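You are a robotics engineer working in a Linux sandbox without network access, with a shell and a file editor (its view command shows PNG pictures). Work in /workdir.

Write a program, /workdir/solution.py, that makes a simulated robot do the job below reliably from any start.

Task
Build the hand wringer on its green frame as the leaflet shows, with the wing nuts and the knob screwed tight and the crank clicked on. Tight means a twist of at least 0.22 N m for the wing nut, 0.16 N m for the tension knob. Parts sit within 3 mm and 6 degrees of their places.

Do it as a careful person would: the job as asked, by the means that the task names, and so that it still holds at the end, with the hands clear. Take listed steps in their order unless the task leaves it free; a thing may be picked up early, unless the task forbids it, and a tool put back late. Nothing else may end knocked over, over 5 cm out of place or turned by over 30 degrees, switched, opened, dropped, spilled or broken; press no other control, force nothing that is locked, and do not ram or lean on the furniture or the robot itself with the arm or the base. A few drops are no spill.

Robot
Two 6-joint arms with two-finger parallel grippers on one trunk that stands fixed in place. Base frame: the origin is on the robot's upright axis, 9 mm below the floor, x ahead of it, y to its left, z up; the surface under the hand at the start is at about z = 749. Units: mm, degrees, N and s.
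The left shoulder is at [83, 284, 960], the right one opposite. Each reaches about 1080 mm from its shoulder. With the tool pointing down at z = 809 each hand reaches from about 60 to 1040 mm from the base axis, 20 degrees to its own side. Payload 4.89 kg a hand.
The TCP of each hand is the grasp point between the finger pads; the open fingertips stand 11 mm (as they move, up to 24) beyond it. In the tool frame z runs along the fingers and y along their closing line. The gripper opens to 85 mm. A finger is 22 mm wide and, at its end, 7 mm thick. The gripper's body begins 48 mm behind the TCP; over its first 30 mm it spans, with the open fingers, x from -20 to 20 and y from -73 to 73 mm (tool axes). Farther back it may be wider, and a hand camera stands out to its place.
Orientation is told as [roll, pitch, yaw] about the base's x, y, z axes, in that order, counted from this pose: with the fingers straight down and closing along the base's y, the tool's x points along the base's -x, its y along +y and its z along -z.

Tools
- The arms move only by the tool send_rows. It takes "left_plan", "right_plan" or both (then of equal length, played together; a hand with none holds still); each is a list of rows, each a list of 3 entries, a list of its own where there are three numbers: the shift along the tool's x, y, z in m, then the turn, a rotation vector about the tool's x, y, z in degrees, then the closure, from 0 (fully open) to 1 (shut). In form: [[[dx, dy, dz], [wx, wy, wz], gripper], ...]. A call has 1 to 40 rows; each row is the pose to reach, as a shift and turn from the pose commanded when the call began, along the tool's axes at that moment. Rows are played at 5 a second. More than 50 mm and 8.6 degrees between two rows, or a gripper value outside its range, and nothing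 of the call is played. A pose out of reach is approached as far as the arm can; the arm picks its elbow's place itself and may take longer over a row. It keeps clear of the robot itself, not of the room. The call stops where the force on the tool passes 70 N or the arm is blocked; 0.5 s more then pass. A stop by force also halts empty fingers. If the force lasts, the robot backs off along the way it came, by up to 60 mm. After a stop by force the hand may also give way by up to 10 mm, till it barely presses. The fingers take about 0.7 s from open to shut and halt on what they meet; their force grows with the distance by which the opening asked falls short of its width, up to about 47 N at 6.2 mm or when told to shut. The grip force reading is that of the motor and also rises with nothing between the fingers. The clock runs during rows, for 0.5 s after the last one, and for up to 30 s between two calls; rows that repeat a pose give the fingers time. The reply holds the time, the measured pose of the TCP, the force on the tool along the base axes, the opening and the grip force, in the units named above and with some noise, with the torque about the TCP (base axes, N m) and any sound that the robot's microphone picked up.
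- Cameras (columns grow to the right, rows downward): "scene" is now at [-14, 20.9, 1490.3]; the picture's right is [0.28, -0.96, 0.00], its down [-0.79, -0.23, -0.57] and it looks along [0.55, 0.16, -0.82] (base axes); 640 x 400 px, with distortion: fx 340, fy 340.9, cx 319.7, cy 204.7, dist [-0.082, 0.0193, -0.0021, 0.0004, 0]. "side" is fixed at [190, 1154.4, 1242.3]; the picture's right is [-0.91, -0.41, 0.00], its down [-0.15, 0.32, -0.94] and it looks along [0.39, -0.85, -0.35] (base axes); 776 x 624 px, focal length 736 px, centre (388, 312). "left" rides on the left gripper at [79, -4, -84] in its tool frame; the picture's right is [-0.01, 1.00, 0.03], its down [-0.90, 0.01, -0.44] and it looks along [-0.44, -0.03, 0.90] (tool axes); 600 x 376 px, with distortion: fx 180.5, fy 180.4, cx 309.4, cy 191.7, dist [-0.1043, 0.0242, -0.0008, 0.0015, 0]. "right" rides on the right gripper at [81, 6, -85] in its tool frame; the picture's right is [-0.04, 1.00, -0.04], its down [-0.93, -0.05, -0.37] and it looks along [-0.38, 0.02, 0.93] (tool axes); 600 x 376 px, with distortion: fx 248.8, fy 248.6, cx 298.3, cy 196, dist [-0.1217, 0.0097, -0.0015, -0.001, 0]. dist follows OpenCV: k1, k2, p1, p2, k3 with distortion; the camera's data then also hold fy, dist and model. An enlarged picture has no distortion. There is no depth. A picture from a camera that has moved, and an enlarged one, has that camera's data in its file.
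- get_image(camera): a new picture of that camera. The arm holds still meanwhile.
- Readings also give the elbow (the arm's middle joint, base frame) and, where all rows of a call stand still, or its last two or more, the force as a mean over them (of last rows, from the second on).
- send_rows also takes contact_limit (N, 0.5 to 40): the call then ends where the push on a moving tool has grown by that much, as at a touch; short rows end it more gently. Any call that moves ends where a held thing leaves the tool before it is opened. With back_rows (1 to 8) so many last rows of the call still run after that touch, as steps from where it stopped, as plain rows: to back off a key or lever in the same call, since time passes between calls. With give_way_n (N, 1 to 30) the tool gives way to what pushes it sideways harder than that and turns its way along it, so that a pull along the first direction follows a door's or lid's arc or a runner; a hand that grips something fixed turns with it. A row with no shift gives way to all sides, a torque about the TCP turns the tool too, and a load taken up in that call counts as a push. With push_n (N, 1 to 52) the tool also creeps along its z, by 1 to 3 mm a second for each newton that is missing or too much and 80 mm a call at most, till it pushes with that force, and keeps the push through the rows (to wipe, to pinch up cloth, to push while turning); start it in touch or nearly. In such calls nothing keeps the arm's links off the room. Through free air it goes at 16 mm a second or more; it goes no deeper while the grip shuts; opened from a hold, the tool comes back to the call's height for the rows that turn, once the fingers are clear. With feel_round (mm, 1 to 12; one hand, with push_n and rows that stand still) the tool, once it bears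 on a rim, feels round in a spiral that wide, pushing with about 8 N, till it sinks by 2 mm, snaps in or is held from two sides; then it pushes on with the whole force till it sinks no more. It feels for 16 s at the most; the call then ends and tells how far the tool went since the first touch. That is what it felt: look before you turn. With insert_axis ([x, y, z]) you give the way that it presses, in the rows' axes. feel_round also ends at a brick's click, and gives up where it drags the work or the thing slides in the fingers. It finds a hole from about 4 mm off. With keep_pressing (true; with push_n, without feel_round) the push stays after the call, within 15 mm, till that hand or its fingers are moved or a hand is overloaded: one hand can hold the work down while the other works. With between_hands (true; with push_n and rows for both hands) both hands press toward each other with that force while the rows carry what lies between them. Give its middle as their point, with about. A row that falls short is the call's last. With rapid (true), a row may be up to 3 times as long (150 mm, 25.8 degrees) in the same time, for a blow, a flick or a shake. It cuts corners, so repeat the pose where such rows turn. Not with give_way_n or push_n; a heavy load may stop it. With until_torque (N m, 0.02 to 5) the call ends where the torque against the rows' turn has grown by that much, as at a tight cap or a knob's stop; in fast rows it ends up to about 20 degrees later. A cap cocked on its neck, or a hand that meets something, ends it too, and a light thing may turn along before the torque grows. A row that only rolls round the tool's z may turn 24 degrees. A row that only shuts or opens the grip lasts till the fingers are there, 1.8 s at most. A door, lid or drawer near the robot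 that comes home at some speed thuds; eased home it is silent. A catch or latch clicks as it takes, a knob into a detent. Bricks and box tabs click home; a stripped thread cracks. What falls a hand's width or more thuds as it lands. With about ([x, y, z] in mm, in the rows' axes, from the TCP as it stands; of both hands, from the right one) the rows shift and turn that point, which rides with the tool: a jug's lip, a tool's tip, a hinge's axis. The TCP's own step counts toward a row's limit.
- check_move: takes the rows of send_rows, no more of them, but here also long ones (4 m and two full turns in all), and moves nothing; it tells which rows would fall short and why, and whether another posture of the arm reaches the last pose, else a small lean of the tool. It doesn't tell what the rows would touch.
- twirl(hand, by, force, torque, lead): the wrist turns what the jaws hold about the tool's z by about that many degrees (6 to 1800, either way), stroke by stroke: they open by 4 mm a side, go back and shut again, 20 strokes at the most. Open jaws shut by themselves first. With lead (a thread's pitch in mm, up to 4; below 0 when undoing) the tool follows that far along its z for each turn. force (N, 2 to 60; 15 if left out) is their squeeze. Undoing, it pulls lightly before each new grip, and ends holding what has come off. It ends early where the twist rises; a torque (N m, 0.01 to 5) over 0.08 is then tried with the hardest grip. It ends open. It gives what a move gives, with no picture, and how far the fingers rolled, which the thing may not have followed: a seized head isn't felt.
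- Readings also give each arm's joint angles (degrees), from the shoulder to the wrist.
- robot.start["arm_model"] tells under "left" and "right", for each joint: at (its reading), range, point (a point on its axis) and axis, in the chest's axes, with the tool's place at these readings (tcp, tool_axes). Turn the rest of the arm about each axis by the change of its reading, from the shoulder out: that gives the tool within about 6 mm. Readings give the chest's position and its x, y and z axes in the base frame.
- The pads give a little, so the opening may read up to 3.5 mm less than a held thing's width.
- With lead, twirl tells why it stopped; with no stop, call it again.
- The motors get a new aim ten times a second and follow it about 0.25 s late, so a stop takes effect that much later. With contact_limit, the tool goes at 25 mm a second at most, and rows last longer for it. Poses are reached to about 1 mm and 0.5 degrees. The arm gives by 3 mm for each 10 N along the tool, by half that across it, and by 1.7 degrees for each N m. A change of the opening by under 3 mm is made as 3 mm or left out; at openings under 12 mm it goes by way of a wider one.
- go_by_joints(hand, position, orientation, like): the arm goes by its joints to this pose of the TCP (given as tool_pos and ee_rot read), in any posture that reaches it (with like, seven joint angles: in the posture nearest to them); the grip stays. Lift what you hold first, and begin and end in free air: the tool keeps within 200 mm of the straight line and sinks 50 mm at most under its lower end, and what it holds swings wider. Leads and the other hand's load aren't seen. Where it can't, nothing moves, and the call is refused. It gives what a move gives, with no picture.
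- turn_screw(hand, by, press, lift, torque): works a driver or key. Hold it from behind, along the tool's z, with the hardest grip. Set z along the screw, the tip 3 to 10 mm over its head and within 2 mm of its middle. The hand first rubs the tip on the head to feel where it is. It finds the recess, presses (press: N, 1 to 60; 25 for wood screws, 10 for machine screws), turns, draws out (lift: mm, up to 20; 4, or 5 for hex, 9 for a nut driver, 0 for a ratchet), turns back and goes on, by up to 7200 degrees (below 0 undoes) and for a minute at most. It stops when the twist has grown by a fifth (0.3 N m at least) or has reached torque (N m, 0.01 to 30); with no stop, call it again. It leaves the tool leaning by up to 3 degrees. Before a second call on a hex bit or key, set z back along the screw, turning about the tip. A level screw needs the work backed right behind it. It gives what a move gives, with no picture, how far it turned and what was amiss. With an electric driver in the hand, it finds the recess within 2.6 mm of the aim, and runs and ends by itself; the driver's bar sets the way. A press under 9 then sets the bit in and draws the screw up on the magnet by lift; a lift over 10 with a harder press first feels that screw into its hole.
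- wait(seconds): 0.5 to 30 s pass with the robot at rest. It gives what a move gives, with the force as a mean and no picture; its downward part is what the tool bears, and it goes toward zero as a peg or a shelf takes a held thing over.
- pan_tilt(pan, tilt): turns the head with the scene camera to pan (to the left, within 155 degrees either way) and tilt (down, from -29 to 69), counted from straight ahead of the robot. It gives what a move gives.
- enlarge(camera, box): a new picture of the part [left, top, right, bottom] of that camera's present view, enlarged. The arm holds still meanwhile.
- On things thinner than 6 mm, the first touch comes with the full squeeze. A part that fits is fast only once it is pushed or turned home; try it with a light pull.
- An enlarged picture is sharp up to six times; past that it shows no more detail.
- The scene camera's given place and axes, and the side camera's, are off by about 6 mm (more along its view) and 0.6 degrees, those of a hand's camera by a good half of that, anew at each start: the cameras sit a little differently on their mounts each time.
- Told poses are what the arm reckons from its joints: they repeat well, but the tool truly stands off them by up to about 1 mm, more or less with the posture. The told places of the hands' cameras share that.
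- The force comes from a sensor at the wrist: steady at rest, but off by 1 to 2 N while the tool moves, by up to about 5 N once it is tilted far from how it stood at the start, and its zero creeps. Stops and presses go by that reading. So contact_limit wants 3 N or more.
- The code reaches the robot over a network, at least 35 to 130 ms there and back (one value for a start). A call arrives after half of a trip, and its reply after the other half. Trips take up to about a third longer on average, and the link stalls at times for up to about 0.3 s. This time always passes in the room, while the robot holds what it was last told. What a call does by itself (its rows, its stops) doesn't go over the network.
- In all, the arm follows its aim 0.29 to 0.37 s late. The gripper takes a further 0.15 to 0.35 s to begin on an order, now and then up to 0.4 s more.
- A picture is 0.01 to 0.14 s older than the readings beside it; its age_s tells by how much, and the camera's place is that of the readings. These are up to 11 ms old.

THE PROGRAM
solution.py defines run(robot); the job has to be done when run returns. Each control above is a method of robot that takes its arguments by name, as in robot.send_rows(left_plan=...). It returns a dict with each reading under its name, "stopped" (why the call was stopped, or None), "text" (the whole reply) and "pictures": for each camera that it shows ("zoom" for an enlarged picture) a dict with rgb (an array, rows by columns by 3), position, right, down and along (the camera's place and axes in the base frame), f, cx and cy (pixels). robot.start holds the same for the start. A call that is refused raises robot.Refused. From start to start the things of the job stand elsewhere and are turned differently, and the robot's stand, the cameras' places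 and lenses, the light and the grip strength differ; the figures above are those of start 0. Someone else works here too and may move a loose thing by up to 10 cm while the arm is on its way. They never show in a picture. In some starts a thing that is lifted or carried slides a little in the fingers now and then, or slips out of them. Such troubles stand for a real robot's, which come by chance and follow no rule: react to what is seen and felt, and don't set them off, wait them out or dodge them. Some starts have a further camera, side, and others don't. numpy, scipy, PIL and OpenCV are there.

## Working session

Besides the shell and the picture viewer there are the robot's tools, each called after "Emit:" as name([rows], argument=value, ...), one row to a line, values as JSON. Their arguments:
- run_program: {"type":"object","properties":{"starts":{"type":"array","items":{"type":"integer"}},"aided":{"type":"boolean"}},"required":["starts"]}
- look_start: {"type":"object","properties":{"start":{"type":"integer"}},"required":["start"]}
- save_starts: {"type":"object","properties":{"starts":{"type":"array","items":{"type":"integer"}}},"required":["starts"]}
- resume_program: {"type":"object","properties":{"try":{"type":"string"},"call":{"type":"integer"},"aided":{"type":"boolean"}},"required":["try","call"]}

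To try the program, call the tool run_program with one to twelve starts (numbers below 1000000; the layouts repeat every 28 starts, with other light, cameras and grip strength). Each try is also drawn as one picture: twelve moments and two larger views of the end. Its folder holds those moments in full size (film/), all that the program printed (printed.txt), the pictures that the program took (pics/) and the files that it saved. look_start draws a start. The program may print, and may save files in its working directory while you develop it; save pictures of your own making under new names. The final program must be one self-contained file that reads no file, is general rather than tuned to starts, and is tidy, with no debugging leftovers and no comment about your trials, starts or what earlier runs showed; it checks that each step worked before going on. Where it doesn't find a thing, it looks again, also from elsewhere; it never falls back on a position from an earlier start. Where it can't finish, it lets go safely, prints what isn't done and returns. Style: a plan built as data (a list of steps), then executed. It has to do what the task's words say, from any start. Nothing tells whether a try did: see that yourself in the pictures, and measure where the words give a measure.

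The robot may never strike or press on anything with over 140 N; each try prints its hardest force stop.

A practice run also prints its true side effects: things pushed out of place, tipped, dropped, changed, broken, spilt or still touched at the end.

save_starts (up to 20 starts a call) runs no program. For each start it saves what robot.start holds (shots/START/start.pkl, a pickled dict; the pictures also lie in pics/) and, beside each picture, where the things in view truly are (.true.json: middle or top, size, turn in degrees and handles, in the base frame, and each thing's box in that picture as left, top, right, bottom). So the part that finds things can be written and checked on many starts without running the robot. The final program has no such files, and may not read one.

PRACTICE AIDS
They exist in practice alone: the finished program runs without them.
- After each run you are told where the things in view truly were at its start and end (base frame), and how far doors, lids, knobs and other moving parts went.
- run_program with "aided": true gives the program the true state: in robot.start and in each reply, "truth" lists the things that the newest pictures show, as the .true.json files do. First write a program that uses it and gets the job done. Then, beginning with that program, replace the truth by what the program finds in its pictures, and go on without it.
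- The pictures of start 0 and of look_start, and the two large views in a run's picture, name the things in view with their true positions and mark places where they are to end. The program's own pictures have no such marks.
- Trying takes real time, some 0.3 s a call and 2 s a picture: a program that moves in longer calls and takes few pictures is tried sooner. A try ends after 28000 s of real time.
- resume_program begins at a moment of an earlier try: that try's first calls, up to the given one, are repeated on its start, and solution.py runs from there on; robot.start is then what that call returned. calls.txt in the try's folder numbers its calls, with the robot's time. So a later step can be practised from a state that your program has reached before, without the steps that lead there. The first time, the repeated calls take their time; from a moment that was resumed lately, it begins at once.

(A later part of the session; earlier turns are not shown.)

```bash
cd /workdir/dev; cat p7_job.py
```

```text
# ---------------------------------------------------------------- the fitting of the parts

AROUND = tuple(shift(*turn(z=angle)[:3, 0] * radius)
               for radius, angles in ((1.1, (0, 180, 90, 270)), (1.6, (45, 225, 135, 315)), (2.4, range(0, 360, 60))) for angle in angles)
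LENGTHWISE = (shift(y=2), shift(y=-2), shift(x=1.2), shift(x=-1.2), turn(z=0.8), turn(z=-0.8), shift(y=4), shift(y=-4))


@dataclass
class Step:
    kind: Kind
    seat: np.ndarray          # the part's place, in the frame's axes
    entry: float              # how far from its place it comes to its guides
    put: str = "lower"        # the skill that puts it on
    secure: str = None        # the skill that then makes it fast
    back: tuple = (0, 0, 1)   # the direction from which it comes
    slide: float = 0.0        # how far it may be left to slide down its guides
    nudges: tuple = AROUND    # what to try where it catches on the way
    thread: float = 0.0       # how far above its place its thread begins
    twist: float = 0.0        # with which it is tight, N m


def pose_in_guides(pictures, step, seat, screens):
    """The best fit, with its support, of the step's part anywhere on its way to the seat."""
    shape, back = step.kind.shape, np.array(step.back)
    twists = [turn(*back * angle) for angle in range(0, 360 // len(step.kind.twins), 12)] if step.secure else [UPRIGHT]
    guesses = sorted((seat @ shift(*back * way) @ twist for way in np.arange(0, step.entry + 6, 3) for twist in twists),
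                     key=lambda pose: -sum(promise(picture, shape, inv(picture.pose) @ pose, screens) for picture in pictures))
    fits = [refine(pictures, shape, guess, (3, 3, 3, 6, 6, 6), reaches, screens, seat)
            for guess in [seat] + guesses[:5] for reaches in ((2, 1, 0.6), (8, 6, 4, 3, 2, 1, 0.6))]
    return max(fits, key=lambda fit: fit[1] * sum(evidence(picture, shape, fit[0], screens) for picture in pictures))


def is_home(step, pose):
    """Whether a part at this pose, in its seat's axes, is in its place, or is set to be made fast there."""
    shape, back = step.kind.shape, np.array(step.back)
    if step.secure:
        return np.linalg.norm(pose[:3, 3] * (back == 0)) < 2.5 and back @ pose[:3, :3] @ back > 0.99
    longest = np.eye(3)[np.argmax(shape.high - shape.low)]
    ends = [shape.centre + side * longest * (shape.high - shape.low) for side in pm(0.3)]
    return np.linalg.norm(apply(pose - UPRIGHT, ends if step.kind in (SPRING, *ROLLERS) else shape.corners), axis=1).max() < 3.2


class Builder(Handler):
    def ways_down(self, step):
        """The ways to lower the part toward its seat, each with the height at which the hand must let go."""
        seat, ways = self.frame.pose @ step.seat, []
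        for arm, grasp in itertools.product(self.arms, step.kind.holds):
            reached = None
            for height in np.r_[step.entry + 60, np.arange(step.entry + 15, step.slide, -12), np.arange(step.slide, -1, -2)]:
                if not self.is_clear(arm, [lifted(seat, height) @ grasp.pose], grasp.opening, 2.0):
                    break
                reached = height
            if reached is not None and reached <= step.slide:
                cost = grasp.cost + reached / 7 + strain(arm, lifted(seat, reached) @ grasp.pose)
                ways.append(Way(cost, arm, grasp, lifted(seat, step.entry + 15), step.seat, reached))
        return ways

    def ways_along(self, kind, seats, path, ease=13):
        """The ways to hold the part in which it can be led along path(seat), each with the best seat for it."""
        ways = []
        for arm, grasp in itertools.product(self.arms, kind.holds):
            tools = [[self.frame.pose @ pose @ grasp.pose for pose in path(seat)] for seat in seats]
            costs = [max(strain(arm, tool) for tool in way) for way in tools]
            for k in np.argsort(costs):
                if costs[k] < math.inf and self.is_clear(arm, tools[k], grasp.width + ease, 2.0):
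                    ways.append(Way(grasp.cost + costs[k], arm, grasp, tools[k][0] @ inv(grasp.pose), seats[k]))
                    break
        return ways

    def sight(self, arm, points):
        """Measures the load and the frame in one picture; returns the frame's pose as this hand sees it."""
        picture = self.measure_load(arm, [points])
        screens = self.screens(picture, arm, self.frame) + [(arm.load.thing.kind.shape, picture.tool @ arm.load.pose)]
        pose, support = refine([picture], FRAME.shape, self.frame.pose, (1, 1, 0.7, 0.05, 0.05, 0.1), (2, 1, 0.6), screens)
        say(" guide", support, six_of(inv(self.frame.pose) @ pose))
        return pose if support > 0.4 else self.frame.pose

    def feed(self, arm, step, seat, end, near):
        """Leads the load into its guides, from the entry toward the end (both are distances from the seat), till it
        meets something. Where that is not yet near, it is nudged, first the way that it was pushed aside, and tried
        again. Returns the distance reached."""
        load, back, start = arm.load, np.array(step.back), step.entry + 4
        limit = 4.5 if load.thing.kind.shape.radius > 62 else 10

        def at(way):
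            return load.tool_at(seat @ shift(*back * way) @ nudge)
        untried, best, yieldings = [UPRIGHT], math.inf, 0
        while untried:
            nudge, ways = untried.pop(0), [start]
            while ways[-1] > end:
                ways.append(max(end, ways[-1] - (5 if 30 < ways[-1] < step.entry - 10 else 1.8)))
            if apart(nudge, UPRIGHT)[0] > 4.5 or not self.is_clear(arm, [at(way) for way in ways[::4] if way > near], arm.gap, -1.0):
                continue
            arm.settle_at(at(start))
            arm.follow([at(way) for way in ways[1:]], contact_limit=limit)
            place = (inv(seat) @ arm.pose @ load.pose)[:3, 3]
            reached, aside = back @ place, (place - nudge[:3, 3]) * (back == 0)
            say(" feed", bool(arm.reply["stopped"]), six_of(inv(seat) @ arm.pose @ load.pose), aside, arm.force, arm.reply.get("heard"))
            if reached < near:
                return reached
            if reached < best - 2.2:
                untried, best = [nudge @ further for further in step.nudges], reached
            if np.linalg.norm(aside) > 1 and yieldings < 4:
                untried, yieldings = [shift(*1.4 * aside) @ nudge] + untried, yieldings + 1
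            start = min(start, reached + 4)
            arm.move(at(start), 5)
            self.measure_load(arm)
        arm.move(shift(*seat[:3, :3] @ back * (step.entry + 15 - start)) @ arm.aim, 10)
        raise Trouble("the %s does not go in as it is held" % step.kind.name)

    def sits(self, arm, thing, seat):
        """Whether the hand's camera shows the thing in this place."""
        shape = thing.kind.shape
        picture = arm.look(apply(seat, shape.corners))
        screens = self.screens(picture, arm, thing)
        ray = unit(apply(seat, shape.centre) - picture.pose[:3, 3])
        pose, support = refine([picture], shape, seat, (1, 1, 0.3, 0.3, 0.3, 0.5), (2.5, 1.5, 1, 0.6), screens, seat, thing.kind in ROLLERS)
        off = np.linalg.norm(np.cross(apply(pose - seat, shape.corners), ray), axis=1).max()
        say(" seated", support, off, six_of(inv(seat) @ pose), truth(self, thing, seat))
        case("seated", self, arm, picture, thing, seat, pose)
        if support < 0.6 - thing.kind.ragged or off > 3:
            return False
        thing.pose = seat
        return True

    def shows(self, arm, thing, step):
        return (self.stands if step.thread else self.sits)(arm, thing, self.frame.pose @ step.seat)

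    def confirm(self, arm, thing, step):
        if not self.shows(arm, thing, step):
            thing.state = "lost"
            raise Trouble("the %s does not show in its place" % thing.kind.name)

    def lower(self, step):
        """Lowers a part into its guides, from above."""
        way = self.fetch(step.kind, self.ways_down(step))
        arm, load, seat = way.arm, way.arm.load, self.frame.pose @ step.seat
        say("==", step.kind.name, arm.name, way.grasp.cost, "release at", way.release)
        self.bring(arm, way.goal)
        mouth = apply(lifted(seat, step.entry - 15), step.kind.shape.corners)
        seen = self.sight(arm, mouth + np.sign(mouth - mouth.mean(0)) * 15) @ step.seat
        reached = self.feed(arm, step, seen, way.release or -2, step.slide + 14 if way.release else 2.2)
        self.let_go(arm, "fitted", max(50, step.entry + 20 - reached))
        self.confirm(arm, load.thing, step)

    def start(self, step):
        """Sets a nut or a screw on its thread, and turns it till the thread has caught."""
        def path(seat):
            return [lifted(seat, step.entry + 15)] + [lifted(seat, step.thread - 2) @ turn(z=-a) for a in (0, 25, 50)]
        way = self.fetch(step.kind, self.ways_along(step.kind, [step.seat @ spin for spin in spins(20)], path))
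        arm, load = way.arm, way.arm.load
        say("==", step.kind.name, arm.name, way.grasp.cost, lean_and_yaw(self.frame.pose @ way.seat @ way.grasp.pose))
        self.bring(arm, way.goal)
        seat = self.sight(arm, apply(self.frame.pose @ step.seat, box(pm(40), pm(40), (-10, step.entry)))) @ way.seat
        reached = self.feed(arm, step, seat, step.thread - 5, step.thread + 3)
        arm.follow([load.tool_at(lifted(seat, reached - 1.5) @ turn(z=-angle)) for angle in range(0, 51, 5)])
        say(" turned", six_of(inv(seat) @ arm.pose @ load.pose), arm.force, arm.torque)
        self.let_go(arm, "fitted")

    def stands(self, arm, thing, seat):
        """Whether the hand's camera shows the nut or screw on the thread over this seat; if so, its pose is measured."""
        shape = thing.kind.shape
        picture = arm.look(apply(seat, box(pm(20), pm(20), (shape.high[2] - 20, shape.high[2] + 8))))
        screens = self.screens(picture, arm, thing)
        guesses = sorted((lifted(seat, height) @ turn(z=angle) for height in range(0, 18, 3) for angle in range(0, 360 // len(thing.kind.twins), 10)),
                         key=lambda pose: promise(picture, shape, inv(picture.pose) @ pose, screens[-1:]))
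        pose, support = max((refine([picture], shape, guess, (0.5, 0.5, 3, 0.1, 0.1, 8), (3, 2, 1, 0.6), screens) for guess in guesses[-4:]),
                            key=lambda fit: fit[1])
        say(" seen", support, six_of(inv(seat) @ pose), truth(self, thing, pose))
        case("gauge", self, arm, picture, thing, thing.pose, pose)
        if support < 0.5 or np.linalg.norm((pose - seat)[:2, 3]) > 4:
            return False
        thing.pose = pose
        return True

    def way_over(self, thing, arms):
        """The arm that best gets over a nut or a screw, and its tool's poses on the way down, with the wrist wound up."""
        choices = []
        for arm, twin in itertools.product(arms, thing.kind.twins):
            tool = thing.pose @ twin @ thing.kind.wrench.pose
            path = [eased(arm, lifted(tool, height), 4 + height / 4) for height in (45, 25, 0)]
            if all(strain(arm, pose) < math.inf for pose in path):
                course, spin, _ = arm.posture(path[-1])
                choices.append((apart(tool, path[0])[1] - arm.side * course / 30 - spin / 1000, arm, path))
        if not choices:
            raise Trouble("no hand gets over the " + thing.kind.name)
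        return min(choices, key=lambda choice: choice[0])[1:]

    def tighten(self, step, thing):
        """Turns a nut or a screw down, stroke by stroke, till the wrist feels well over the twist that it needs."""
        kind, seat = step.kind, self.frame.pose @ step.seat
        grasp, period = kind.wrench, 360 / len(kind.twins)

        def height():
            return thing.pose[2, 3] - seat[2, 3]
        thing.pose = lifted(seat, height()) @ turn(z=heading((inv(seat) @ thing.pose)[:3, 0]))
        arm, path = self.way_over(thing, self.arms)
        self.go(arm, path[0], grasp.opening)
        self.confirm(arm, thing, step)
        arm, path = self.way_over(thing, [arm])
        self.go(arm, path[1])
        if arm.feel_to(path[2], 7, 5):
            raise Trouble("the fingers do not get round the " + kind.name)
        def st(n): say(n,six_of(inv(seat)@arm.pose@inv(grasp.pose))[:3],'F',arm.force,'T',arm.torque[2]-rest,'gap',arm.gap,arm.spin)      # dev
        for stroke in range(20):
            rest, angle = arm.torque[2], arm.spin + 135
            arm.set_gap(0)
            slow = height() - kind.pitch * angle / 360 < 1.5
            seated = arm.roll(angle, 6 if slow else 22.5, kind.pitch, until_torque=0.1)
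            if seated or not stroke: st(" turn %d" % stroke)      # dev
            while seated and arm.torque[2] - rest < 1.55 * step.twist and arm.spin > -168:
                arm.roll(2)
                st(" more")      # dev
            tight = arm.torque[2] - rest >= 1.55 * step.twist
            thing.pose = arm.aim @ inv(grasp.pose)
            arm.set_gap(grasp.opening)
            if tight:
                break
            arm.roll(-period * ((168 - arm.spin) // period))
            if stroke % 4 == 1:
                self.confirm(arm, thing, step)
                arm.settle_at(lifted(arm.aim, (thing.pose @ grasp.pose - arm.aim)[2, 3]))
        arm.move(eased(arm, lifted(arm.aim, 50), 15), 15, settle=1)
        self.confirm(arm, thing, step)
        if not tight or height() > 3.5:
            raise Trouble("the %s is not screwed down" % kind.name)

    def hook_on(self, step):
        """Hooks a board onto its pegs aslant, as the rollers leave no room for the hand, and lets it sink flat."""
        def ways(approach):
            return self.ways_along(step.kind, [lifted(step.seat, step.entry) @ turn(y=slant) for slant in range(18, 30, 2)],
                                   lambda seat: (lifted(seat, 8) @ shift(z=approach), lifted(seat, 8), lifted(seat, -3)), 6)
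        way = self.fetch(step.kind, ways(40) + [replace(way, cost=way.cost + 3) for way in ways(18)])
        arm, load = way.arm, way.arm.load
        say("==", step.kind.name, arm.name, way.grasp.cost, round(math.degrees(math.acos(way.seat[2, 2]))))
        self.bring(arm, way.goal)
        seat = self.sight(arm, apply(self.frame.pose @ step.seat, step.kind.shape.corners)) @ way.seat
        arm.feel_to(load.tool_at(lifted(seat, 8)), 6, 5)
        arm.settle_at(load.tool_at(lifted(seat, 4)))
        touched = arm.feel_to(load.tool_at(lifted(seat, -5)), 4, 1)
        say(" touch", touched, (arm.pose @ load.pose - seat)[:3, 3] @ self.frame.pose[:3, :3], six_of(inv(seat) @ arm.pose @ load.pose)[3:], arm.force, arm.torque)
        self.let_go(arm, "fitted", 70, 6)
        if not self.shows(arm, load.thing, step):
            self.press_down(step, load.thing)

    def prod(self, thing, spots, push):
        """Brings a hand's shut fingertips 30 mm before one of the spots on the thing; returns the arm and the tool's pose there."""
        turns = [turn(*unit(np.cross(-Z, push) + 0.001 * turn(z=way)[:3, 0]) * lean) @ turn(z=spin) @ DOWN if push[2] else
                 turn(*push * way) @ turn(*np.cross(-Z, push) * lean) @ turn(z=spin) @ DOWN
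                 for way in ((0, 45, 90, 135, 180, 225, 270, 315) if push[2] else (0, -25, 25))
                 for lean in ((15, 30, 45) if push[2] else (35, 45, 52)) for spin in heading(self.frame.pose[:3, 0]) + np.array((90, -90))]
        tools = [(arm, shift(*spot) @ T @ shift(z=-fingertip(0))) for arm in self.arms for spot in spots for T in turns]
        for arm, tool in sorted(tools, key=lambda choice: strain(*choice)):
            if strain(arm, tool) < math.inf and self.is_clear(arm, [tool], 0, 3, skip=[thing]) \
                    and self.is_clear(arm, [shift(*push * -way) @ backed(tool, back) for way, back in ((18, 0), (30, 0), (30, 25), (30, 50))], 0, 2):
                arm.set_gap(0)
                if self.way_to(arm, shift(*push * -30) @ tool):
                    self.go(arm, shift(*push * -30) @ tool)
                    return arm, tool
        raise Trouble("no hand gets at the " + thing.kind.name)

    def press_down(self, step, thing):
        """Presses a board flat onto its brackets."""
        seat = self.frame.pose @ step.seat
        arm, tool = self.prod(thing, apply(seat, [(-8, 0, 14), (-8, 30, 14), (-8, -30, 14)]), -Z)
        arm.feel_to(lifted(tool, -5), 8, 2)
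        say(" pressed", apply(inv(seat) @ arm.pose, gripper(0).corners)[:, 2].min() - 12, arm.force, lean_and_yaw(tool))
        arm.move(lifted(tool, 30), 10)
        arm.retreat()
        self.confirm(arm, thing, step)

    def find_square(self, seat):
        """The pose of the grey roller's square end."""
        views = [(arm, tool) for arm in self.arms for tool in self.viewpoints(arm, seat[:3, 3], 200, (20, 35, 50))]
        for arm, tool in sorted(views, key=lambda v: apply(inv(seat) @ v[1], v[0].mount[:3, 3])[1] + 10 * strain(*v))[:3]:
            self.go(arm, tool, FULL_GAP)
            picture = arm.look(apply(seat, SQUARE.corners))
            screens = self.screens(picture, arm, self.of(GREY)[0])
            pose, support = max((refine([picture], SQUARE, seat @ turn(y=angle), (0.7, 1, 0.7, 0.1, 6, 0.1), (2, 1.2, 0.7, 0.4), screens, seat)
                                 for angle in range(-45, 45, 10)), key=lambda fit: fit[1])
            say(" square", support, six_of(inv(seat) @ pose))
            dbg("square", picture, [(SQUARE, pose)])
            if support > 0.5:
                return pose
        raise Trouble("the roller's square does not show")

    def slide_on(self, step):
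        """Slides the crank onto the square, whichever way that is turned."""
        square = inv(self.frame.pose) @ self.find_square(self.frame.pose @ step.seat)
        seats = [square @ turn(y=angle) for angle in range(0, 360, 90)]
        way = self.fetch(step.kind, self.ways_along(step.kind, seats, lambda seat: [seat @ shift(y=-y) for y in (40, 20, 0)]))
        say("==", step.kind.name, way.arm.name, way.grasp.cost, six_of(way.seat))
        self.bring(way.arm, way.goal)
        self.measure_load(way.arm)
        self.feed(way.arm, step, self.frame.pose @ way.seat, 0, 8)
        self.let_go(way.arm, "fitted")

    def press_on(self, step, thing):
        """Pushes on the crank's hub till it clicks, or till it has borne more than any click takes."""
        seat = self.frame.pose @ step.seat
        push = seat[:3, 1] * [1, 1, 0]
        arm, tool = self.prod(thing, apply(seat, [(0, -31, 0)]), push)
        arm.feel_to(tool, 5, 2)
        for _ in range(18):
            home = any(sound in str(arm.reply.get("heard")) for sound in ("snap", "click")) or -arm.force @ push > 52
            if home or (arm.pose - tool)[:3, 3] @ push > 10:
                break
            arm.move(shift(*push * 1.8) @ arm.aim, settle=2)
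        short = (tool - arm.pose)[:3, 3] @ push
        say(" pushed", home, short, arm.force, arm.reply.get("heard"))
        arm.move(shift(*push * -30) @ tool, 5)
        arm.retreat()
        dbg("pressed", arm.look(apply(seat, box(pm(70), (-80, 0), pm(70)))))
        if not home or short > 0.5:
            thing.state = "lost"
            raise Trouble("the crank did not click on")

    def is_at(self, thing, step, within=30):
        off = (thing.pose - self.frame.pose @ step.seat)[:3, 3]
        return thing.kind is step.kind and np.linalg.norm(off * [1, 1, 0.2]) < within and off[2] > -25

    def account_for(self, thing, step):
        """Looks for a thing that is not where it should be: in the step's guides if it was near them, then on the table."""
        kind, seat, back, support = thing.kind, self.frame.pose @ step.seat, np.array(step.back), 0
        if self.is_at(thing, step, 80):
            space = np.vstack([apply(seat @ shift(*back * way), kind.shape.corners) for way in (0, step.entry)])
            pictures = [arm.look(space) for arm in self.round_trip(replace(thing, pose=seat), 3, thing)]
            pose, support = pose_in_guides(pictures, step, seat, self.screens(None, but=thing))
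            say(" in guides", support, six_of(inv(seat) @ pose), truth(self, thing, pose))
            guided(self, pictures, thing, pose)      # dev
        self.things.remove(thing)
        if support > 0.75 - kind.ragged or (not self.find_again(kind, thing.centre) and support > 0.55 - kind.ragged):
            if is_home(step, inv(seat) @ pose):
                self.things.append(Thing(kind, pose if step.secure else seat, "fitted"))
            else:
                self.things.append(Thing(kind, pose, caught=max(45, step.entry + 15 - (pose - seat)[2, 3])))

    def perform(self, step):
        """Does one step; after trouble it looks how things now stand, and tries again. Returns whether it is done."""
        def placed():
            return [thing for thing in self.of(step.kind, "fitted") if self.is_at(thing, step)]
        troubles = []
        for arm in self.arms:
            arm.barred.clear()
        while len(troubles) < 14 and sum(isinstance(trouble, Missing) for trouble in troubles) < 2:
            try:
                for arm in self.arms if troubles else ():
                    self.free_hand(arm)
                for thing in [thing for thing in self.things if thing.state == "lost"]:
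                    self.account_for(thing, step)
                if not placed():
                    getattr(self, step.put)(step)
                for thing in placed() if step.secure else ():
                    getattr(self, step.secure)(step, thing)
                if placed():
                    return True
                raise Trouble("it is not in its place")
            except Exception as trouble:
                print("Fitting the %s: %s." % (step.kind.name, trouble))
                if not isinstance(trouble, Trouble): say("BUG", __import__("traceback").format_exc())      # dev
                troubles.append(trouble)
        return False

    def finish(self):
        """Sets down what is still held, and takes both hands away."""
        for action in (self.free_hand, self.leave_load, lambda arm: self.go(arm, None)):
            for arm in self.arms:
                try:
                    action(arm)
                except (Trouble, self.robot.Refused) as trouble:
                    print("Clearing the %s hand: %s." % (arm.name, trouble))


ENDS = (POST_Y, -POST_Y)
PLAN = [
    Step(PAN, shift(z=8), entry=76, nudges=LENGTHWISE),
    *[Step(PALE, shift(0, y, SLOT_FLOOR), entry=140, slide=74) for y in ENDS],
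    Step(GREY, shift(z=GREY_AXIS), entry=126, nudges=LENGTHWISE),
    Step(WHITE, shift(z=WHITE_AXIS), entry=80.5, nudges=(turn(y=7), *LENGTHWISE, turn(y=-7))),
    *[Step(DARK, shift(0, y, 128.3), entry=70, slide=24) for y in ENDS],
    *[Step(SPRING, shift(0, y, 151), entry=47) for y in ENDS],
    Step(BAR, shift(z=BAR_TOP - 12), entry=19, nudges=LENGTHWISE),
    Step(GUARD, shift(0, 133.7, 50), entry=106, nudges=(*AROUND[2:4], UPRIGHT, *AROUND[:8], turn(z=1.5), turn(z=-1.5), *AROUND[8:])),
    Step(BRIDGE, shift(z=POST_TOP), entry=29, nudges=(*AROUND[:4], turn(z=0.8), turn(z=-0.8), *AROUND[4:])),
    *[Step(NUT, shift(x, y, BRIDGE_TOP), entry=16.3, put="start", secure="tighten", thread=7.5, twist=0.22) for x, y in STUDS],
    Step(KNOB, shift(z=BAR_TOP), entry=27, put="start", secure="tighten", thread=6, twist=0.16),
    *[Step(BOARD, turn(z=side) @ shift(60, 0, 80), entry=11.3, put="hook_on") for side in (180, 0)],
    Step(CRANK, shift(0, -120.5, GREY_AXIS), entry=18.5, put="slide_on", secure="press_on", back=(0, -1, 0),
         nudges=(*(turn(x=90) @ nudge @ turn(x=-90) for nudge in AROUND), turn(y=5), turn(y=-5)))]


def run(robot):
    robot = Counted(robot)      # dev
    builder, steps = Builder(robot), list(PLAN)
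    try:
        builder.survey()
        surveyed(builder)      # dev
        while steps and (builder.perform(steps[0]) or skipped(builder, steps[0])):
            say("DONE", steps[0].kind.name, robot._n, robot._clock, round(time.time() - T0), round(time.process_time()))
            save_state(builder, len(steps))      # dev
            steps.pop(0)
    except (Trouble, robot.Refused) as trouble:
        print("Looking round: %s." % trouble)
    builder.finish()
    print("Not fitted: %s." % ", ".join(step.kind.name for step in steps) if steps else "The wringer is built.")
```

```bash
cd /workdir/dev; cat p6_hand.py
```

```text
# ---------------------------------------------------------------- taking, turning over and setting down

MOST_LEAN = 56.0


@dataclass
class Way:
    """A way to hold a part, and where it is then brought."""
    cost: float
    arm: Arm
    grasp: Grasp
    goal: np.ndarray = None      # the pose to which the part is first carried
    seat: np.ndarray = None      # in the frame's axes
    release: float = 0.0         # how far above the seat the hand must let go


def strain(arm, tool):
    """How awkward the pose is for the arm."""
    posture = -tool[2, 2] > math.cos(math.radians(MOST_LEAN)) and arm.posture(tool)
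    if not posture or abs(posture[1]) > 168:
        return math.inf
    return max(0, -arm.side * posture[0] - 20) / 30 + abs(posture[1]) / 90 + 3 * (1 + tool[2, 2])


def lowest(tool, gap):
    return apply(tool, gripper(round(gap)).corners)[:, 2].min()


def tool_for(kind, pose, grasp):
    """The tool's pose for a grasp of a lying thing. However a round thing has rolled, the fingers close as nearly
    level as it allows, and go no deeper than level ones."""
    if not kind.round or abs(pose[2, 2]) > 0.5:
        return pose @ grasp.pose
    roll = wrap(heading(pose[2]) + 90 - heading(grasp.pose[:3, 1]), 180)
    level, tool = (pose @ turn(z=angle) @ grasp.pose for angle in (roll, np.clip(roll, -kind.play, kind.play)))
    return lifted(tool, lowest(level, grasp.width) - lowest(tool, grasp.width))


def is_rolled(kind, pose):
    """Whether it is a wing nut that has rolled onto the tip of one wing."""
    return kind is NUT and abs(pose[2, 0]) > 0.2 and abs(pose[2, 2]) < 0.5


@functools.lru_cache(None)
def fits_round(kind, grasp):
    """Whether the open hand goes round the part without touching it."""
    return all(distance(gripper(round(grasp.opening)), backed(grasp.pose, k), kind.shape, UPRIGHT, 2) > 1.5 for k in (0, 15, 30))


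def serves(kind, face, grasp):
    """Whether a part on this face, on a bare table, can be taken or set down with this grasp."""
    tool = tool_for(kind, face, grasp)
    return (-tool[2, 2] > math.cos(math.radians(MOST_LEAN)) and lowest(tool, grasp.width) > 1.25
            and lowest(tool, grasp.opening) > 1.25 and fits_round(kind, grasp))


@functools.lru_cache(None)
def turnings(kind):
    """The faces by way of which a part can be turned upright, the nearest to upright first. Each comes with the
    grasps that set it down on that face, and with those that take it on from there."""
    grasps = (*kind.holds, *kind.others)
    found = [(face, [g for g in grasps if serves(kind, face, g)], ()) for face in kind.faces[:1] + kind.toppling]
    left = kind.faces[1:2] + kind.tumbled
    for _ in range(3):
        useful = set(kind.holds).union(*(setting for _, setting, _ in found))
        onward = [[g for g in grasps if g in useful and any(serves(kind, face @ twin, g) for twin in kind.twins)] for face in left]
        found += [(face, [g for g in grasps if serves(kind, face, g)], taking) for face, taking in zip(left, onward) if taking]
        left = [face for face, taking in zip(left, onward) if not taking]
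    return found


def rough_grasps(thing):
    """Grasps that close on a thing any way round, just above where it lies."""
    for yaw in range(0, 180, 15):
        closing = turn(z=yaw)[:3, 0]
        reach = (thing.corners - thing.centre) @ closing
        middle, width = thing.centre + closing * (reach.min() + reach.max()) / 2, np.ptp(reach)
        for grasp in pinches([middle], closing, width, (9,), SLIGHT + HALFWAY) if width < FULL_GAP - 10 else ():
            rise = thing.corners[:, 2].min() + 1 - lowest(grasp.pose, width / 2)
            yield Grasp(inv(thing.pose) @ lifted(grasp.pose, rise), width, grasp.cost + width / 10, 9)


class Handler(Surveyor):
    def hover(self, arm, thing, tool, gap, margin):
        """The pose behind this one from which the hand looks at the thing and comes at it; None if there is no room."""
        lengths = (0, 15, 30, 45, 60, 75, 90) + (125, 160) * bool(thing.kind.shape.radius > 70)
        free = list(itertools.takewhile(lambda T: self.is_clear(arm, [T], gap, margin, skip=[thing], floor=False),
                                        (backed(tool, length) for length in lengths)))
        return free[-1] if len(free) > 4 else None

    def outward(self, pose):
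        """The direction that leads from this pose away from the frame's side."""
        across = self.frame.pose[:3, 0]
        return across * np.sign(across @ (pose - self.frame.pose)[:3, 3])

    def lift_off(self, arm, thing, tool, grasp, margin=1.0):
        """The way by which the thing is lifted: straight up, out of its guides or out from under the frame; or None."""
        if thing.caught:
            way = between(tool, lifted(tool, thing.caught), 15)
            return way if self.is_clear(arm, way, grasp.width, margin, skip=[thing]) else None
        for steps in (((0, 15), (0, 30), (0, 45)), ((0, 8), (15, 12), (30, 15), (45, 15), (60, 20), (75, 30))):
            way = [shift(*self.outward(tool) * out + Z * up) @ tool for out, up in steps]
            if self.is_clear(arm, way, grasp.width, margin, load=Load(thing, grasp, inv(grasp.pose))):
                return way
        return None

    def can_take(self, arm, thing, pose, grasp, margin=2.5):
        """If the hand has room to take the thing at this pose with this grasp, the way by which it lifts it."""
        tool = tool_for(thing.kind, pose, grasp)
        misses = sum(apart(tool @ spin, other)[0] < 20 and apart(tool @ spin, other)[1] < 7.5 for other in self.misses for spin in spins(180))
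        if misses > 1 or (is_rolled(thing.kind, pose) and grasp.pose[2, 2] > 0.2):
            return None
        return (lowest(tool, grasp.width) > self.table + margin - 1.25
                and fits_round(thing.kind, grasp) and self.hover(arm, thing, tool, grasp.opening, margin) is not None
                and self.lift_off(arm, thing, tool, grasp, margin - 1.5))

    def takes(self, thing, pose, ways):
        """Those ways in which the thing can be taken, the best first, each with the twin pose that it applies to."""
        rated = [(way.cost + strain(way.arm, tool_for(thing.kind, pose @ twin, way.grasp)), way, pose @ twin)
                 for way, twin in itertools.product(ways, thing.kind.twins)]
        rated = [(cost + more, way, twin, grasp) for cost, way, twin in rated for more, grasp in ((0, way.grasp), (4, way.grasp.narrow))]
        for cost, way, twin, grasp in sorted(rated, key=lambda r: r[0]):
            lift = cost + way.cost < math.inf and self.can_take(way.arm, thing, twin, grasp)
            if lift:
                if way.goal is None or self.can_carry(way.arm, thing, way.goal, grasp, lift[-1]):
                    yield replace(way, grasp=grasp), twin, cost
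                else:
                    way.cost = math.inf

    def free_spots(self, thing):
        """Bare places on the table for setting the thing down, the roomy and near ones first."""
        low, high = self.area.min(0), self.area.max(0)
        spots = np.array([(x, y) for x in np.arange(low[0], high[0], 20) for y in np.arange(low[1], high[1], 20)])
        sides = ConvexHull(self.area).equations
        radius = thing.kind.shape.radius
        inside = -(spots @ sides[:, :2].T + sides[:, 2]).max(1)
        others = np.vstack([apply(t.pose, t.kind.shape.skin[::2])[:, :2] for t in self.things if t is not thing])
        room = KDTree(others).query(spots)[0]
        detour = np.linalg.norm(spots - thing.centre[:2], axis=1) + np.linalg.norm(spots - self.frame.centre[:2], axis=1)
        worth = np.minimum(room, 110) + 0.4 * np.minimum(inside, 130) - 0.08 * detour
        found = []
        for spacing, most in ((55, 6), (130, 18), (55, 28)):
            for k in np.argsort(-worth):
                if inside[k] > 0.6 * radius and room[k] > min(radius + 10, 50) and len(found) < most \
                        and all(np.linalg.norm(spots[k] - spot) > spacing for spot in found):
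                    found.append(spots[k])
        return found

    def rests(self, thing, face):
        """Poses on this face in which the thing has room on the table."""
        for spot, yaw in itertools.product(self.free_spots(thing), range(0, 360, 30)):
            rest = shift(*spot, self.table) @ turn(z=yaw) @ face
            if all(distance(thing.kind.shape, lifted(rest, height), t.kind.shape, t.pose, 10) >= 10
                   for height in (0, 65) for t in self.things if t is not thing):
                yield rest

    def can_carry(self, arm, thing, goal, grasp, tool):
        """Whether the thing, held with this grasp, can be carried to the goal from this pose of the tool."""
        return self.route(arm, tool, goal @ grasp.pose, grasp.width, Load(thing, grasp, inv(grasp.pose))) is not None

    def can_put(self, arm, thing, rest, grasp, tool):
        return (strain(arm, rest @ grasp.pose) < math.inf and self.can_take(arm, thing, rest, grasp)
                and self.is_clear(arm, [lifted(rest, height) @ grasp.pose for height in (12, 25, 40)], grasp.width, 4, skip=[thing])
                and self.can_carry(arm, thing, lifted(rest, 25), grasp, tool))

    def relay(self, thing, suits, faces):
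        """How to set the thing down elsewhere, upright in a pose that suits, or else on another of these faces, nearer to
        upright: a way to take it now, the twin pose that this applies to and the new pose. None if there is no way."""
        def ways(grasps):
            return [Way(grasp.cost * 0.3, arm, grasp) for arm in self.arms for grasp in grasps]
        for face, setting, taking in faces:
            firsts = list(itertools.islice(self.takes(thing, thing.pose, ways(setting)), 40))
            for rest in self.rests(thing, face) if firsts else ():
                if suits(rest) if face is thing.kind.faces[0] else not taking or next(self.takes(thing, rest, ways(taking)), None):
                    for way, twin, _ in firsts:
                        if self.can_put(way.arm, thing, rest, way.grasp, lifted(tool_for(thing.kind, twin, way.grasp), 45)):
                            return way, twin, rest
        return None

    def locate(self, arm, thing, reaches=(10, 7, 4, 3, 2, 1, 0.6)):
        """Measures a lying thing anew from where the hand is; returns whether it is there."""
        picture = arm.look(thing.corners)
        screens = self.screens(picture, arm, thing)
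        flips = spins(180) if thing.kind in (GUARD, *ROLLERS) and thing.pose[2, 2] > 0.99 else [UPRIGHT]      # much alike from behind
        pose, support = max((refine_lying([picture], thing.kind, thing.pose @ flip, reaches, screens, True) for flip in flips),
                            key=lambda fit: evidence(picture, thing.kind.shape, fit[0], screens) - apart(fit[0], thing.pose)[1] / 4)
        say(" locate", thing.kind.name, arm.name, support, six_of(inv(thing.pose) @ pose))
        case("locate", self, arm, picture, thing, thing.pose, pose)
        if support < 0.5 - thing.kind.ragged:
            return False
        thing.pose = pose
        return True

    def pick(self, arm, thing, grasp):
        name = thing.kind.name
        self.go(arm, self.hover(arm, thing, tool_for(thing.kind, thing.pose, grasp), grasp.opening, 2.5), grasp.opening)
        if not self.locate(arm, thing):
            thing.state = "lost"
            raise Trouble("the %s is not where it was" % name)
        lift, tool = self.can_take(arm, thing, thing.pose, grasp, 0.5), tool_for(thing.kind, thing.pose, grasp)
        if not lift or apart(tool, arm.pose)[1] > 40:
            raise Trouble("the %s has to be taken in another way" % name)
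        self.misses.append(tool)
        arm.move(backed(tool, 42))
        touched = arm.feel_to(tool, 7, 5)
        if not touched and thing.kind is NUT and abs(thing.pose[2, 2]) < 0.3:      # a wing's tip may lie on the table
            arm.feel_to(lifted(tool, -7), 4, 1)
            arm.move(lifted(arm.aim, -4 * abs(tool[2, 1])))
            arm.set_gap(grasp.width - 5)
        if not touched and arm.gap > grasp.width - 4:
            arm.set_gap(0)
        say(" grip", touched, arm.gap, grasp.width, six_of(inv(tool) @ arm.pose), arm.force)
        if touched or abs(arm.gap - grasp.width) > 4 or not self.locate(arm, thing, (3, 2, 1, 0.6)):
            thing.state = "lost"
            arm.set_gap(max(grasp.opening, arm.gap + 5))
            arm.retreat(70)
            raise Trouble("the fingers did not close on the " + name)
        self.misses.pop()
        arm.load, thing.state = Load(thing, grasp, inv(arm.pose) @ thing.pose, arm.gap), "held"
        thing.caught = 0.0
        if arm.follow(lift, contact_limit=25):
            self.let_go(arm, "lost")
            raise Trouble("the %s does not come free" % name)

    def measure_load(self, arm, also=()):
        """Measures how the load lies in the fingers, where it may have sunk and swung; returns the picture,
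        which also holds the other points."""
        load = arm.load
        shape = load.thing.kind.shape
        picture = arm.look(np.vstack([apply(arm.pose @ load.pose, shape.corners), *also]), 15)
        screens = self.screens(picture, arm)
        pads = shift(z=fingertip(arm.gap) - 6)
        ray, down = unit(pads[:3, 3] - arm.mount[:3, 3]), -arm.pose[2, :3]
        if load.thing.kind is SPRING:      # its coils show neither a slight tilt nor its distance well
            spread, tilts = (0.3, 0.3, 3, 0.05, 0.05, 0.05, 6), (0,)
        else:
            roll = 10 if load.thing.kind is CRANK else 0.5      # about its round handle
            spread, tilts = (1 + 2 * abs(down[0]), 0.5, 4, roll, 20, 0.7, 1), np.arange(-45, 46, min(5, 170 / shape.radius))

        def held(x):
            return pads @ motion(x[:6]) @ inv(pads) @ load.pose

        def place(x, _):
            return inv(arm.mount) @ shift(*ray * x[6]) @ held(x)
        guesses = sorted((np.r_[down * sunk, 0, tilt, 0, 0] for sunk in (0, 3, 6, 9) for tilt in tilts),
                         key=lambda x: promise(picture, shape, place(x, picture), screens[-1:]))[-4:]
        fits = [fit_edges([picture], shape, place, spread, (3, 2, 1, 0.6), screens, x) for x in [0] + guesses]
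        fit = max(fits, key=lambda fit: fit.merit + 0.03 * (fit is fits[0]))
        fit = shaken(fit, [picture], shape, place, spread, screens)
        say(" in hand", [round(float(f.merit), 2) for f in fits + [fit]], fit.support, fit.x, truth(self, load.thing, arm.pose @ held(fit.x)))
        case("held", self, arm, picture, load.thing, picture.tool @ load.pose, picture.tool @ held(fit.x))
        shown, whole = (len(shown_edges(picture, shape, inv(arm.mount) @ load.pose, some)[0]) for some in (screens, screens[-1:]))
        if shown <= 0.6 * whole: say("  hidden", shown, whole)      # dev
        if fit.support > 0.45 and shown > 0.6 * whole:
            load.pose = held(fit.x)
        return picture

    def bring(self, arm, pose):
        """Carries the load to this pose; a long one is first checked well above it, as its ends may have swung."""
        load = arm.load
        radius = load.thing.kind.shape.radius
        above = load.tool_at(lifted(pose, 0.6 * radius))
        if radius > 45 and self.is_clear(arm, [above], arm.gap, 2, load=load) and self.way_to(arm, above):
            self.go(arm, above)
            self.measure_load(arm)
        if not self.is_clear(arm, [load.tool_at(pose)], arm.gap, 0.5):
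            raise Trouble("the %s has slid too far in the fingers" % load.thing.kind.name)
        self.go(arm, load.tool_at(pose))

    def let_go(self, arm, state, back=50, ease=None):
        load, arm.load = arm.load, None
        load.thing.pose, load.thing.state = arm.pose @ load.pose, state
        arm.set_gap(load.gap + (ease or load.grasp.slack))
        say(" let go", arm.gap, arm.force, arm.reply.get("heard"))
        arm.retreat(back)

    def set_down(self, arm, rest):
        load = arm.load
        self.bring(arm, lifted(rest, 25))
        self.measure_load(arm)
        arm.feel_to(load.tool_at(lifted(rest, 25)), 10, 5)
        if not arm.feel_to(load.tool_at(lifted(rest, 5)), 5, 5):
            arm.feel_to(load.tool_at(lifted(rest, -1.5)), 4, 1.5)
        say(" set down", six_of(inv(rest) @ arm.pose @ load.pose), arm.force)
        self.let_go(arm, "loose")
        load.thing.pose = rest

    def is_open(self, spot, thing):
        """Whether a hand has room to lean every way over this spot of the table."""
        tools = [shift(*spot, self.table + 30) @ turn(*lean) @ DOWN for lean in 25 * np.array([X, -X, Y, -Y])]
        return any(self.is_clear(arm, tools, FULL_GAP, 3, skip=[thing], floor=False) for arm in self.arms)

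    def way_out(self, arm, load, goals):
        """The shifts by which the hand draws a thing, just above the table, as near as it gets to one of the goals;
        and how far from that it ends."""
        tool, ways, front, seen = load.thing.pose @ load.grasp.pose, [(math.inf, [])], [(0, (0, 0), [])], {(0, 0)}
        while front and len(seen) < 450 and ways[-1][0] > 20:
            far, cell, way = heapq.heappop(front)
            ways += [(far, way)] * (math.hypot(*cell) > 70)
            for x, y in set(itertools.product(*((v - 20, v, v + 20) for v in cell))) - seen:
                seen.add((x, y))
                steps = [shift((x + cell[0]) / 2, (y + cell[1]) / 2, 4), shift(x, y, 4)]
                if self.is_clear(arm, [step @ tool for step in steps], load.grasp.opening, min(math.hypot(x, y) / 20, 6), load=load, floor=False):
                    heapq.heappush(front, (np.linalg.norm(goals - load.thing.centre[:2] - (x, y), axis=1).min(), (x, y), way + steps))
        return min(ways, key=lambda way: way[0])[::-1]

    def draw_out(self, thing):
        """Pinches a cramped thing any way round and draws it to an open spot; returns whether there was a way."""
        spots = [spot for spot in self.free_spots(thing) if np.linalg.norm(spot - thing.centre[:2]) > 80]
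        goals, plans = np.array([spot for spot in spots if self.is_open(spot, thing)] or spots), []
        ways = [(grasp.cost + strain(arm, thing.pose @ grasp.pose), arm, grasp) for grasp in rough_grasps(thing) for arm in self.arms]
        for cost, arm, grasp in sorted(ways, key=lambda way: way[0]):
            hover = self.hover(arm, thing, thing.pose @ grasp.pose, grasp.opening, 1.5) if cost < math.inf else None
            if hover is not None:
                steps, far = self.way_out(arm, Load(thing, grasp, inv(grasp.pose)), goals)
                plans += [(far, arm, grasp, hover, steps)] * bool(steps)
                if far <= 20 or len(plans) > 9:
                    break
        if not plans:
            return False
        far, arm, grasp, hover, steps = min(plans, key=lambda plan: plan[0])
        say("draw out", thing.kind.name, arm.name, grasp.width, grasp.cost, len(steps), far, steps[-1][:2, 3])
        tool = thing.pose @ grasp.pose
        self.go(arm, hover, grasp.opening)
        if self.locate(arm, thing):
            tool = shift(*(thing.pose @ grasp.pose - tool)[:2, 3]) @ tool
            thing.state = "lost"
            arm.move(backed(tool, 42))
            arm.feel_to(tool, 6, 5)
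            arm.set_gap(0)
            if arm.gap > 1.5:
                arm.follow([step @ arm.aim for step in steps], contact_limit=12)
            thing.pose = arm.pose @ inv(grasp.pose)
            arm.set_gap(max(grasp.opening, arm.gap + 8))
            arm.retreat(70)
        self.things.remove(thing)
        self.find_again(thing.kind, thing.centre)
        return True

    def in_the_way(self, thing):
        """The fewest of the loose parts round the thing without which a hand would have room to take it."""
        grasps = {grasp for _, setting, _ in turnings(thing.kind) for grasp in setting}
        ways = [Way(0, arm, grasp) for arm in self.arms for grasp in grasps]
        near = sorted((other for other in self.things if other.state == "loose" and other is not thing and other.kind.others),
                      key=lambda other: distance(other.kind.shape, other.pose, thing.kind.shape, thing.pose, 300))[:4]
        cleared = copy.copy(self)
        for group in (group for size in range(4) for group in itertools.combinations(near, size)):
            cleared.things = [other for other in self.things if other not in group]
            if next(cleared.takes(thing, thing.pose, ways), None):
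                return group
        return ()

    def rearrange(self, things, ways):
        """Moves one of the things so that it can be taken in one of the ways, or else moves a part out of its way."""
        def aims():
            for thing in things:
                yield thing, lambda rest: next(self.takes(thing, rest, ways), None), turnings(thing.kind)
            for thing in things:
                for other in self.in_the_way(thing):
                    yield other, lambda rest: apart(rest, thing.pose)[0] > 200 + other.kind.shape.radius, turnings(other.kind)[:1]
        for thing, suits, faces in aims():
            move = self.relay(thing, suits, faces)
            if move:
                way, thing.pose, rest = move
                say("relay", thing.kind.name, way.arm.name, way.grasp.width, way.grasp.slack, way.grasp.cost, rest[:3, 3], rest[2, :3])
                self.pick(way.arm, thing, way.grasp)
                self.set_down(way.arm, rest)
                if not self.locate(way.arm, thing):
                    self.things.remove(thing)
                    self.find_again(thing.kind, thing.centre)
                return
        if not any(self.draw_out(thing) for thing in things):
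            for thing in things:
                thing.state = "lost"
            raise Trouble("there is no room to take the " + things[0].kind.name)

    def fetch(self, kind, ways):
        """Gets a part of this kind into a hand in one of the ways, and returns that way."""
        if not ways:
            raise Trouble("no hand gets to the place of the " + kind.name)
        for _ in range(5):
            if not self.of(kind, "loose") and not self.find_again(kind, self.frame.centre):
                raise Missing("no %s is in sight" % kind.name)
            things = [thing for thing in self.of(kind, "loose") if thing.caught] or self.of(kind, "loose")
            steady = [thing for thing in things if not is_rolled(kind, thing.pose)]
            direct = [(thing, *take) for thing in steady for take in itertools.islice(self.takes(thing, thing.pose, ways), 1)]
            if direct:
                thing, way, thing.pose, _ = min(direct, key=lambda d: d[3])
                self.pick(way.arm, thing, way.grasp)
                return way
            self.rearrange(things, ways)
        raise Trouble("the %s does not come to lie as it should" % kind.name)

    def free_hand(self, arm):
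        """After some trouble: sets down what the hand still holds, and gets it clear of everything."""
        load, arm.load = arm.load, None
        arm.follow([arm.aim], 0 if load else None, settle=3)
        if load and arm.gap > 1.5:
            arm.load, load.gap, load.grasp, thing = load, arm.gap, Grasp(inv(load.pose), arm.gap), load.thing
            lay_well = thing.kind is not NUT and thing.corners[:, 2].min() < self.table + 7
            rests = itertools.chain([thing.pose] * bool(lay_well), self.rests(thing, thing.kind.faces[0]))
            self.set_down(arm, next((rest for rest in rests if self.can_put(arm, thing, rest, load.grasp, arm.aim)), thing.pose))
            if not self.inspect(thing):
                thing.state = "lost"
            return
        if load:
            load.thing.pose, load.thing.state = arm.pose @ load.pose, "lost"
        elif arm.closure == 1 and arm.gap > 1.5:
            arm.set_gap(arm.gap + 12)
        if not self.is_clear(arm, [arm.aim], FULL_GAP, 8):
            arm.feel_to(backed(arm.aim, 50), 15, 5)

    def leave_load(self, arm):
        """Lowers what the hand still holds till something bears it, and lets go."""
        if arm.load:
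            arm.feel_to(lifted(arm.aim, self.table - arm.aim[2, 3]), 5, 5)
            self.let_go(arm, "lost")
```

```bash
cd /workdir/dev; cat x_dev.py; cat t_guide.py
```

```text
# ---- dev helpers
import pickle, os, time
from PIL import Image
np.set_printoptions(precision=2, suppress=True, linewidth=200)
import builtins
def say(*a):
    a=[round(float(v),2) if isinstance(v,(float,np.floating)) else v for v in a]
    if os.environ.get('OFFLINE'): builtins.print(*a)
    else:
        with open('log.txt','a') as f: builtins.print(*a,file=f)
def print(*a,**k):
    builtins.print(*a,**k)
    if not os.environ.get('OFFLINE'): say(*a)
def case(what,w,arm,p,thing,before,after):
    dbg(what+' '+thing.kind.name,p,[(thing.kind.shape,after)])
    with open('cases.pkl','ab') as f: pickle.dump(dict(what=what,n=w.robot._n,arm=arm.name,gap=arm.gap,cam=p.pose,tool=p.tool,kind=thing.kind.name,before=before,after=after,truth=w.robot._truth,things=[(t.kind.name,t.pose,t.state) for t in w.things if t is not thing]),f)
def draw(p, items, scale=1, rot=True):
    im=cv2.resize(p.rgb,None,fx=scale,fy=scale,interpolation=cv2.INTER_CUBIC).copy()
    for shape,T in items:
        idx,uv,n,o=shown_edges(p,shape,inv(p.pose)@T,most=1500)
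        for q,oo in zip(uv,o):
            q=(q+0.5)*scale-0.5
            cv2.circle(im,(int(q[0]*16),int(q[1]*16)),10,(255,0,255) if oo else (0,255,255),-1,cv2.LINE_AA,4)
    return np.ascontiguousarray(im[::-1,::-1] if rot else im)
_n=[0]
def dbg(name,p,items=()):
    Image.fromarray(draw(p,items,rot=p.tool is not None)).save(f'd{_n[0]:03d}_{name.replace(" ","_")}.jpg',quality=90)
T0=time.time()
class Counted:
    """counts calls and remembers the last truth"""
    def __init__(s,robot,n=0): s._r=robot; s._n=n; s.start=robot.start; s.Refused=robot.Refused; s._truth=None; s._clock=0
    def __getattr__(s,k):
        f=getattr(s._r,k)
        def call(**a):
            s._n+=1; _n[0]=s._n
            r=f(**a); s._clock=r.get('clock',s._clock)
            if r.get('truth') and k in ('enlarge','get_image'): s._truth=r['truth']
            if r.get('heard'): say('  HEARD',s._n,r['heard'])
            return r
        return call
def truth(w,thing,pose):
    """true middle minus the believed one (base axes), where the aid is on"""
    T=getattr(w.robot,'_truth',None)
    if isinstance(T,dict): T=T.get('things')
    c=apply(pose,thing.kind.shape.corners); c=(c.min(0)+c.max(0))/2
    d=[np.array(t['centre'])-c for t in T or [] if t.get('name')==thing.kind.name and 'centre' in t]
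    return 'TRUE%s'%min(d,key=np.linalg.norm).round(1) if d else ''
def surveyed(w):
    save_state(w,'cal')
    pickle.dump({'pics':KEPT,'things':[(t.kind.name,t.pose,t.state) for t in w.things]},open('sweep.pkl','wb'))
    say('SURVEY',w.robot._n,w.robot._clock,round(time.time()-T0),round(time.process_time()))
def save_state(w,name):
    st=dict(things=[(t.kind.name,t.pose,t.state) for t in w.things],arms=[(a.mount,a.told_mount,a.closure,None if a.load is None else (w.things.index(a.load.thing),a.load.grasp.pose,a.load.grasp.width,a.load.pose),dict(rgb=a.view.rgb,f=a.view.f[0],fy=a.view.f[1],cx=a.view.centre[0],cy=a.view.centre[1],dist=a.view.dist),a.aim,a.doubt) for a in w.arms],n=w.robot._n,area=w.area)
    pickle.dump(st,open(f'state_{name}.pkl','wb'))
def load_state(robot,path,start,cls=None):
    st=pickle.load(open(path,'rb')); robot=Counted(robot,st['n'])
    class Fake:
        def __getattr__(s,k): return getattr(robot,k)
    f=Fake(); f.start=pickle.load(open(f'/workdir/shots/{start}/start.pkl','rb'))
    w=(cls or Builder)(f); w.robot=robot; w.area=st['area']
    K={k.name:k for k in globals().values() if isinstance(k,Kind)}
    w.things=[Thing(K[n],p,s) for n,p,s in st['things']]; w.frame=[t for t in w.things if t.kind is FRAME][0]
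    rep=robot.wait(seconds=0.5)
    for a,(m,tm,c,l,v,aim,doubt) in zip(w.arms,st['arms']):
        a.robot=robot; a.mount,a.told_mount,a.closure=m,tm,c; a.read(rep); a.aim,a.doubt=aim,doubt
        a.view=Picture(v,np.eye(4))
        if l: a.load=Load(w.things[l[0]],Grasp(l[1],l[2]),l[3])
    return w
def side(w,pts,name,cam='side',margin=20,items=()):
    v=Picture(w.robot.get_image(camera=cam)['pictures'][cam]) if not hasattr(w,'_v'+cam) else getattr(w,'_v'+cam)
    setattr(w,'_v'+cam,v)
    dbg(name,Picture(enlarged(w.robot,cam,v,pts,margin)),items)
KEPT=[]
def pdict(p): return dict(rgb=p.rgb,f=p.f[0],fy=p.f[1],cx=p.centre[0],cy=p.centre[1],dist=p.dist,pose=p.pose,tool=p.tool)
def keep(cam,p,**more): KEPT.append(dict(pdict(p),cam=cam,**more))
def skipped(w,step):
    print('SKIPPED',step.kind.name); return False
def inspected(w,views,thing,guess):
    ims=[]
    for v in views:
        p=v.source; uv=p.project(thing.corners); c=(uv.min(0)+uv.max(0))/2; h=max(np.ptp(uv,axis=0).max()/2*1.5,30); s=150/h
        im=draw(p,[(thing.kind.shape,thing.pose)],s,False); M=np.float32([[1,0,150-(c[0]+.5)*s],[0,1,150-(c[1]+.5)*s]])
        ims.append(cv2.warpAffine(im,M,(300,300))[::-1,::-1])
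    Image.fromarray(np.hstack(ims)).save(f'd{_n[0]:03d}_inspect_{thing.kind.name.replace(" ","_")}.jpg',quality=90)
    with open('inspect.pkl','ab') as f: pickle.dump(dict(n=w.robot._n,kind=thing.kind.name,guess=guess,after=thing.pose,pics=[pdict(v.source) for v in views],truth=w.robot._truth,things=[(t.kind.name,t.pose,t.state) for t in w.things if t is not thing]),f)
def guided(w,pictures,thing,pose):
    Image.fromarray(np.hstack([cv2.resize(draw(p,[(thing.kind.shape,pose)]),(450,282),interpolation=cv2.INTER_AREA) for p in pictures])).save(f'd{_n[0]:03d}_guides_{thing.kind.name.replace(" ","_")}.jpg',quality=90)
    with open('guides.pkl','ab') as f: pickle.dump(dict(n=w.robot._n,kind=thing.kind.name,guess=thing.pose,after=pose,pics=[pdict(p) for p in pictures],truth=w.robot._truth,things=[(t.kind.name,t.pose,t.state) for t in w.things if t is not thing]),f)
# pose_in_guides on pairs of saved seat checks that followed trouble
exec(open('lib.py').read())
print(CRANK.shape.radius,GUARD.shape.radius)
for R in sorted(r for n in sys.argv[1:] for r in glob.glob(f'/workdir/runs/{n}*')):
    run=R.split('/')[-1]; C=[c for c in cases(run)]; used=-9
    for i,(a,b) in enumerate(zip(C,C[1:])):
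        if a['what']==b['what'] and a['what'] in('seated','gauge') and a['gap']>80 and b['gap']>80 and i>used+1:
            used=i; k=KA[a['kind']]; F=[T for n,T,s in a['things'] if n=='frame'][0]
            step=min((s for s in PLAN if s.kind is k),key=lambda s:np.linalg.norm((F@s.seat-a['before'])[:2,3])); seat=F@step.seat; t0=time.time()
            pose,sup=pose_in_guides([casepic(c)[0] for c in (a,b)],step,seat,[(KA[n].shape,T) for n,T,s in a['things']])
            w=type('W',(),{'robot':type('R',(),{'_truth':b['truth']})})
            print(run[-3:],a['n'],k.name,round(sup,2),six_of(inv(seat)@pose).round(1),is_home(step,inv(seat)@pose),truth(w,Thing(k,pose),pose),round(time.time()-t0))
```

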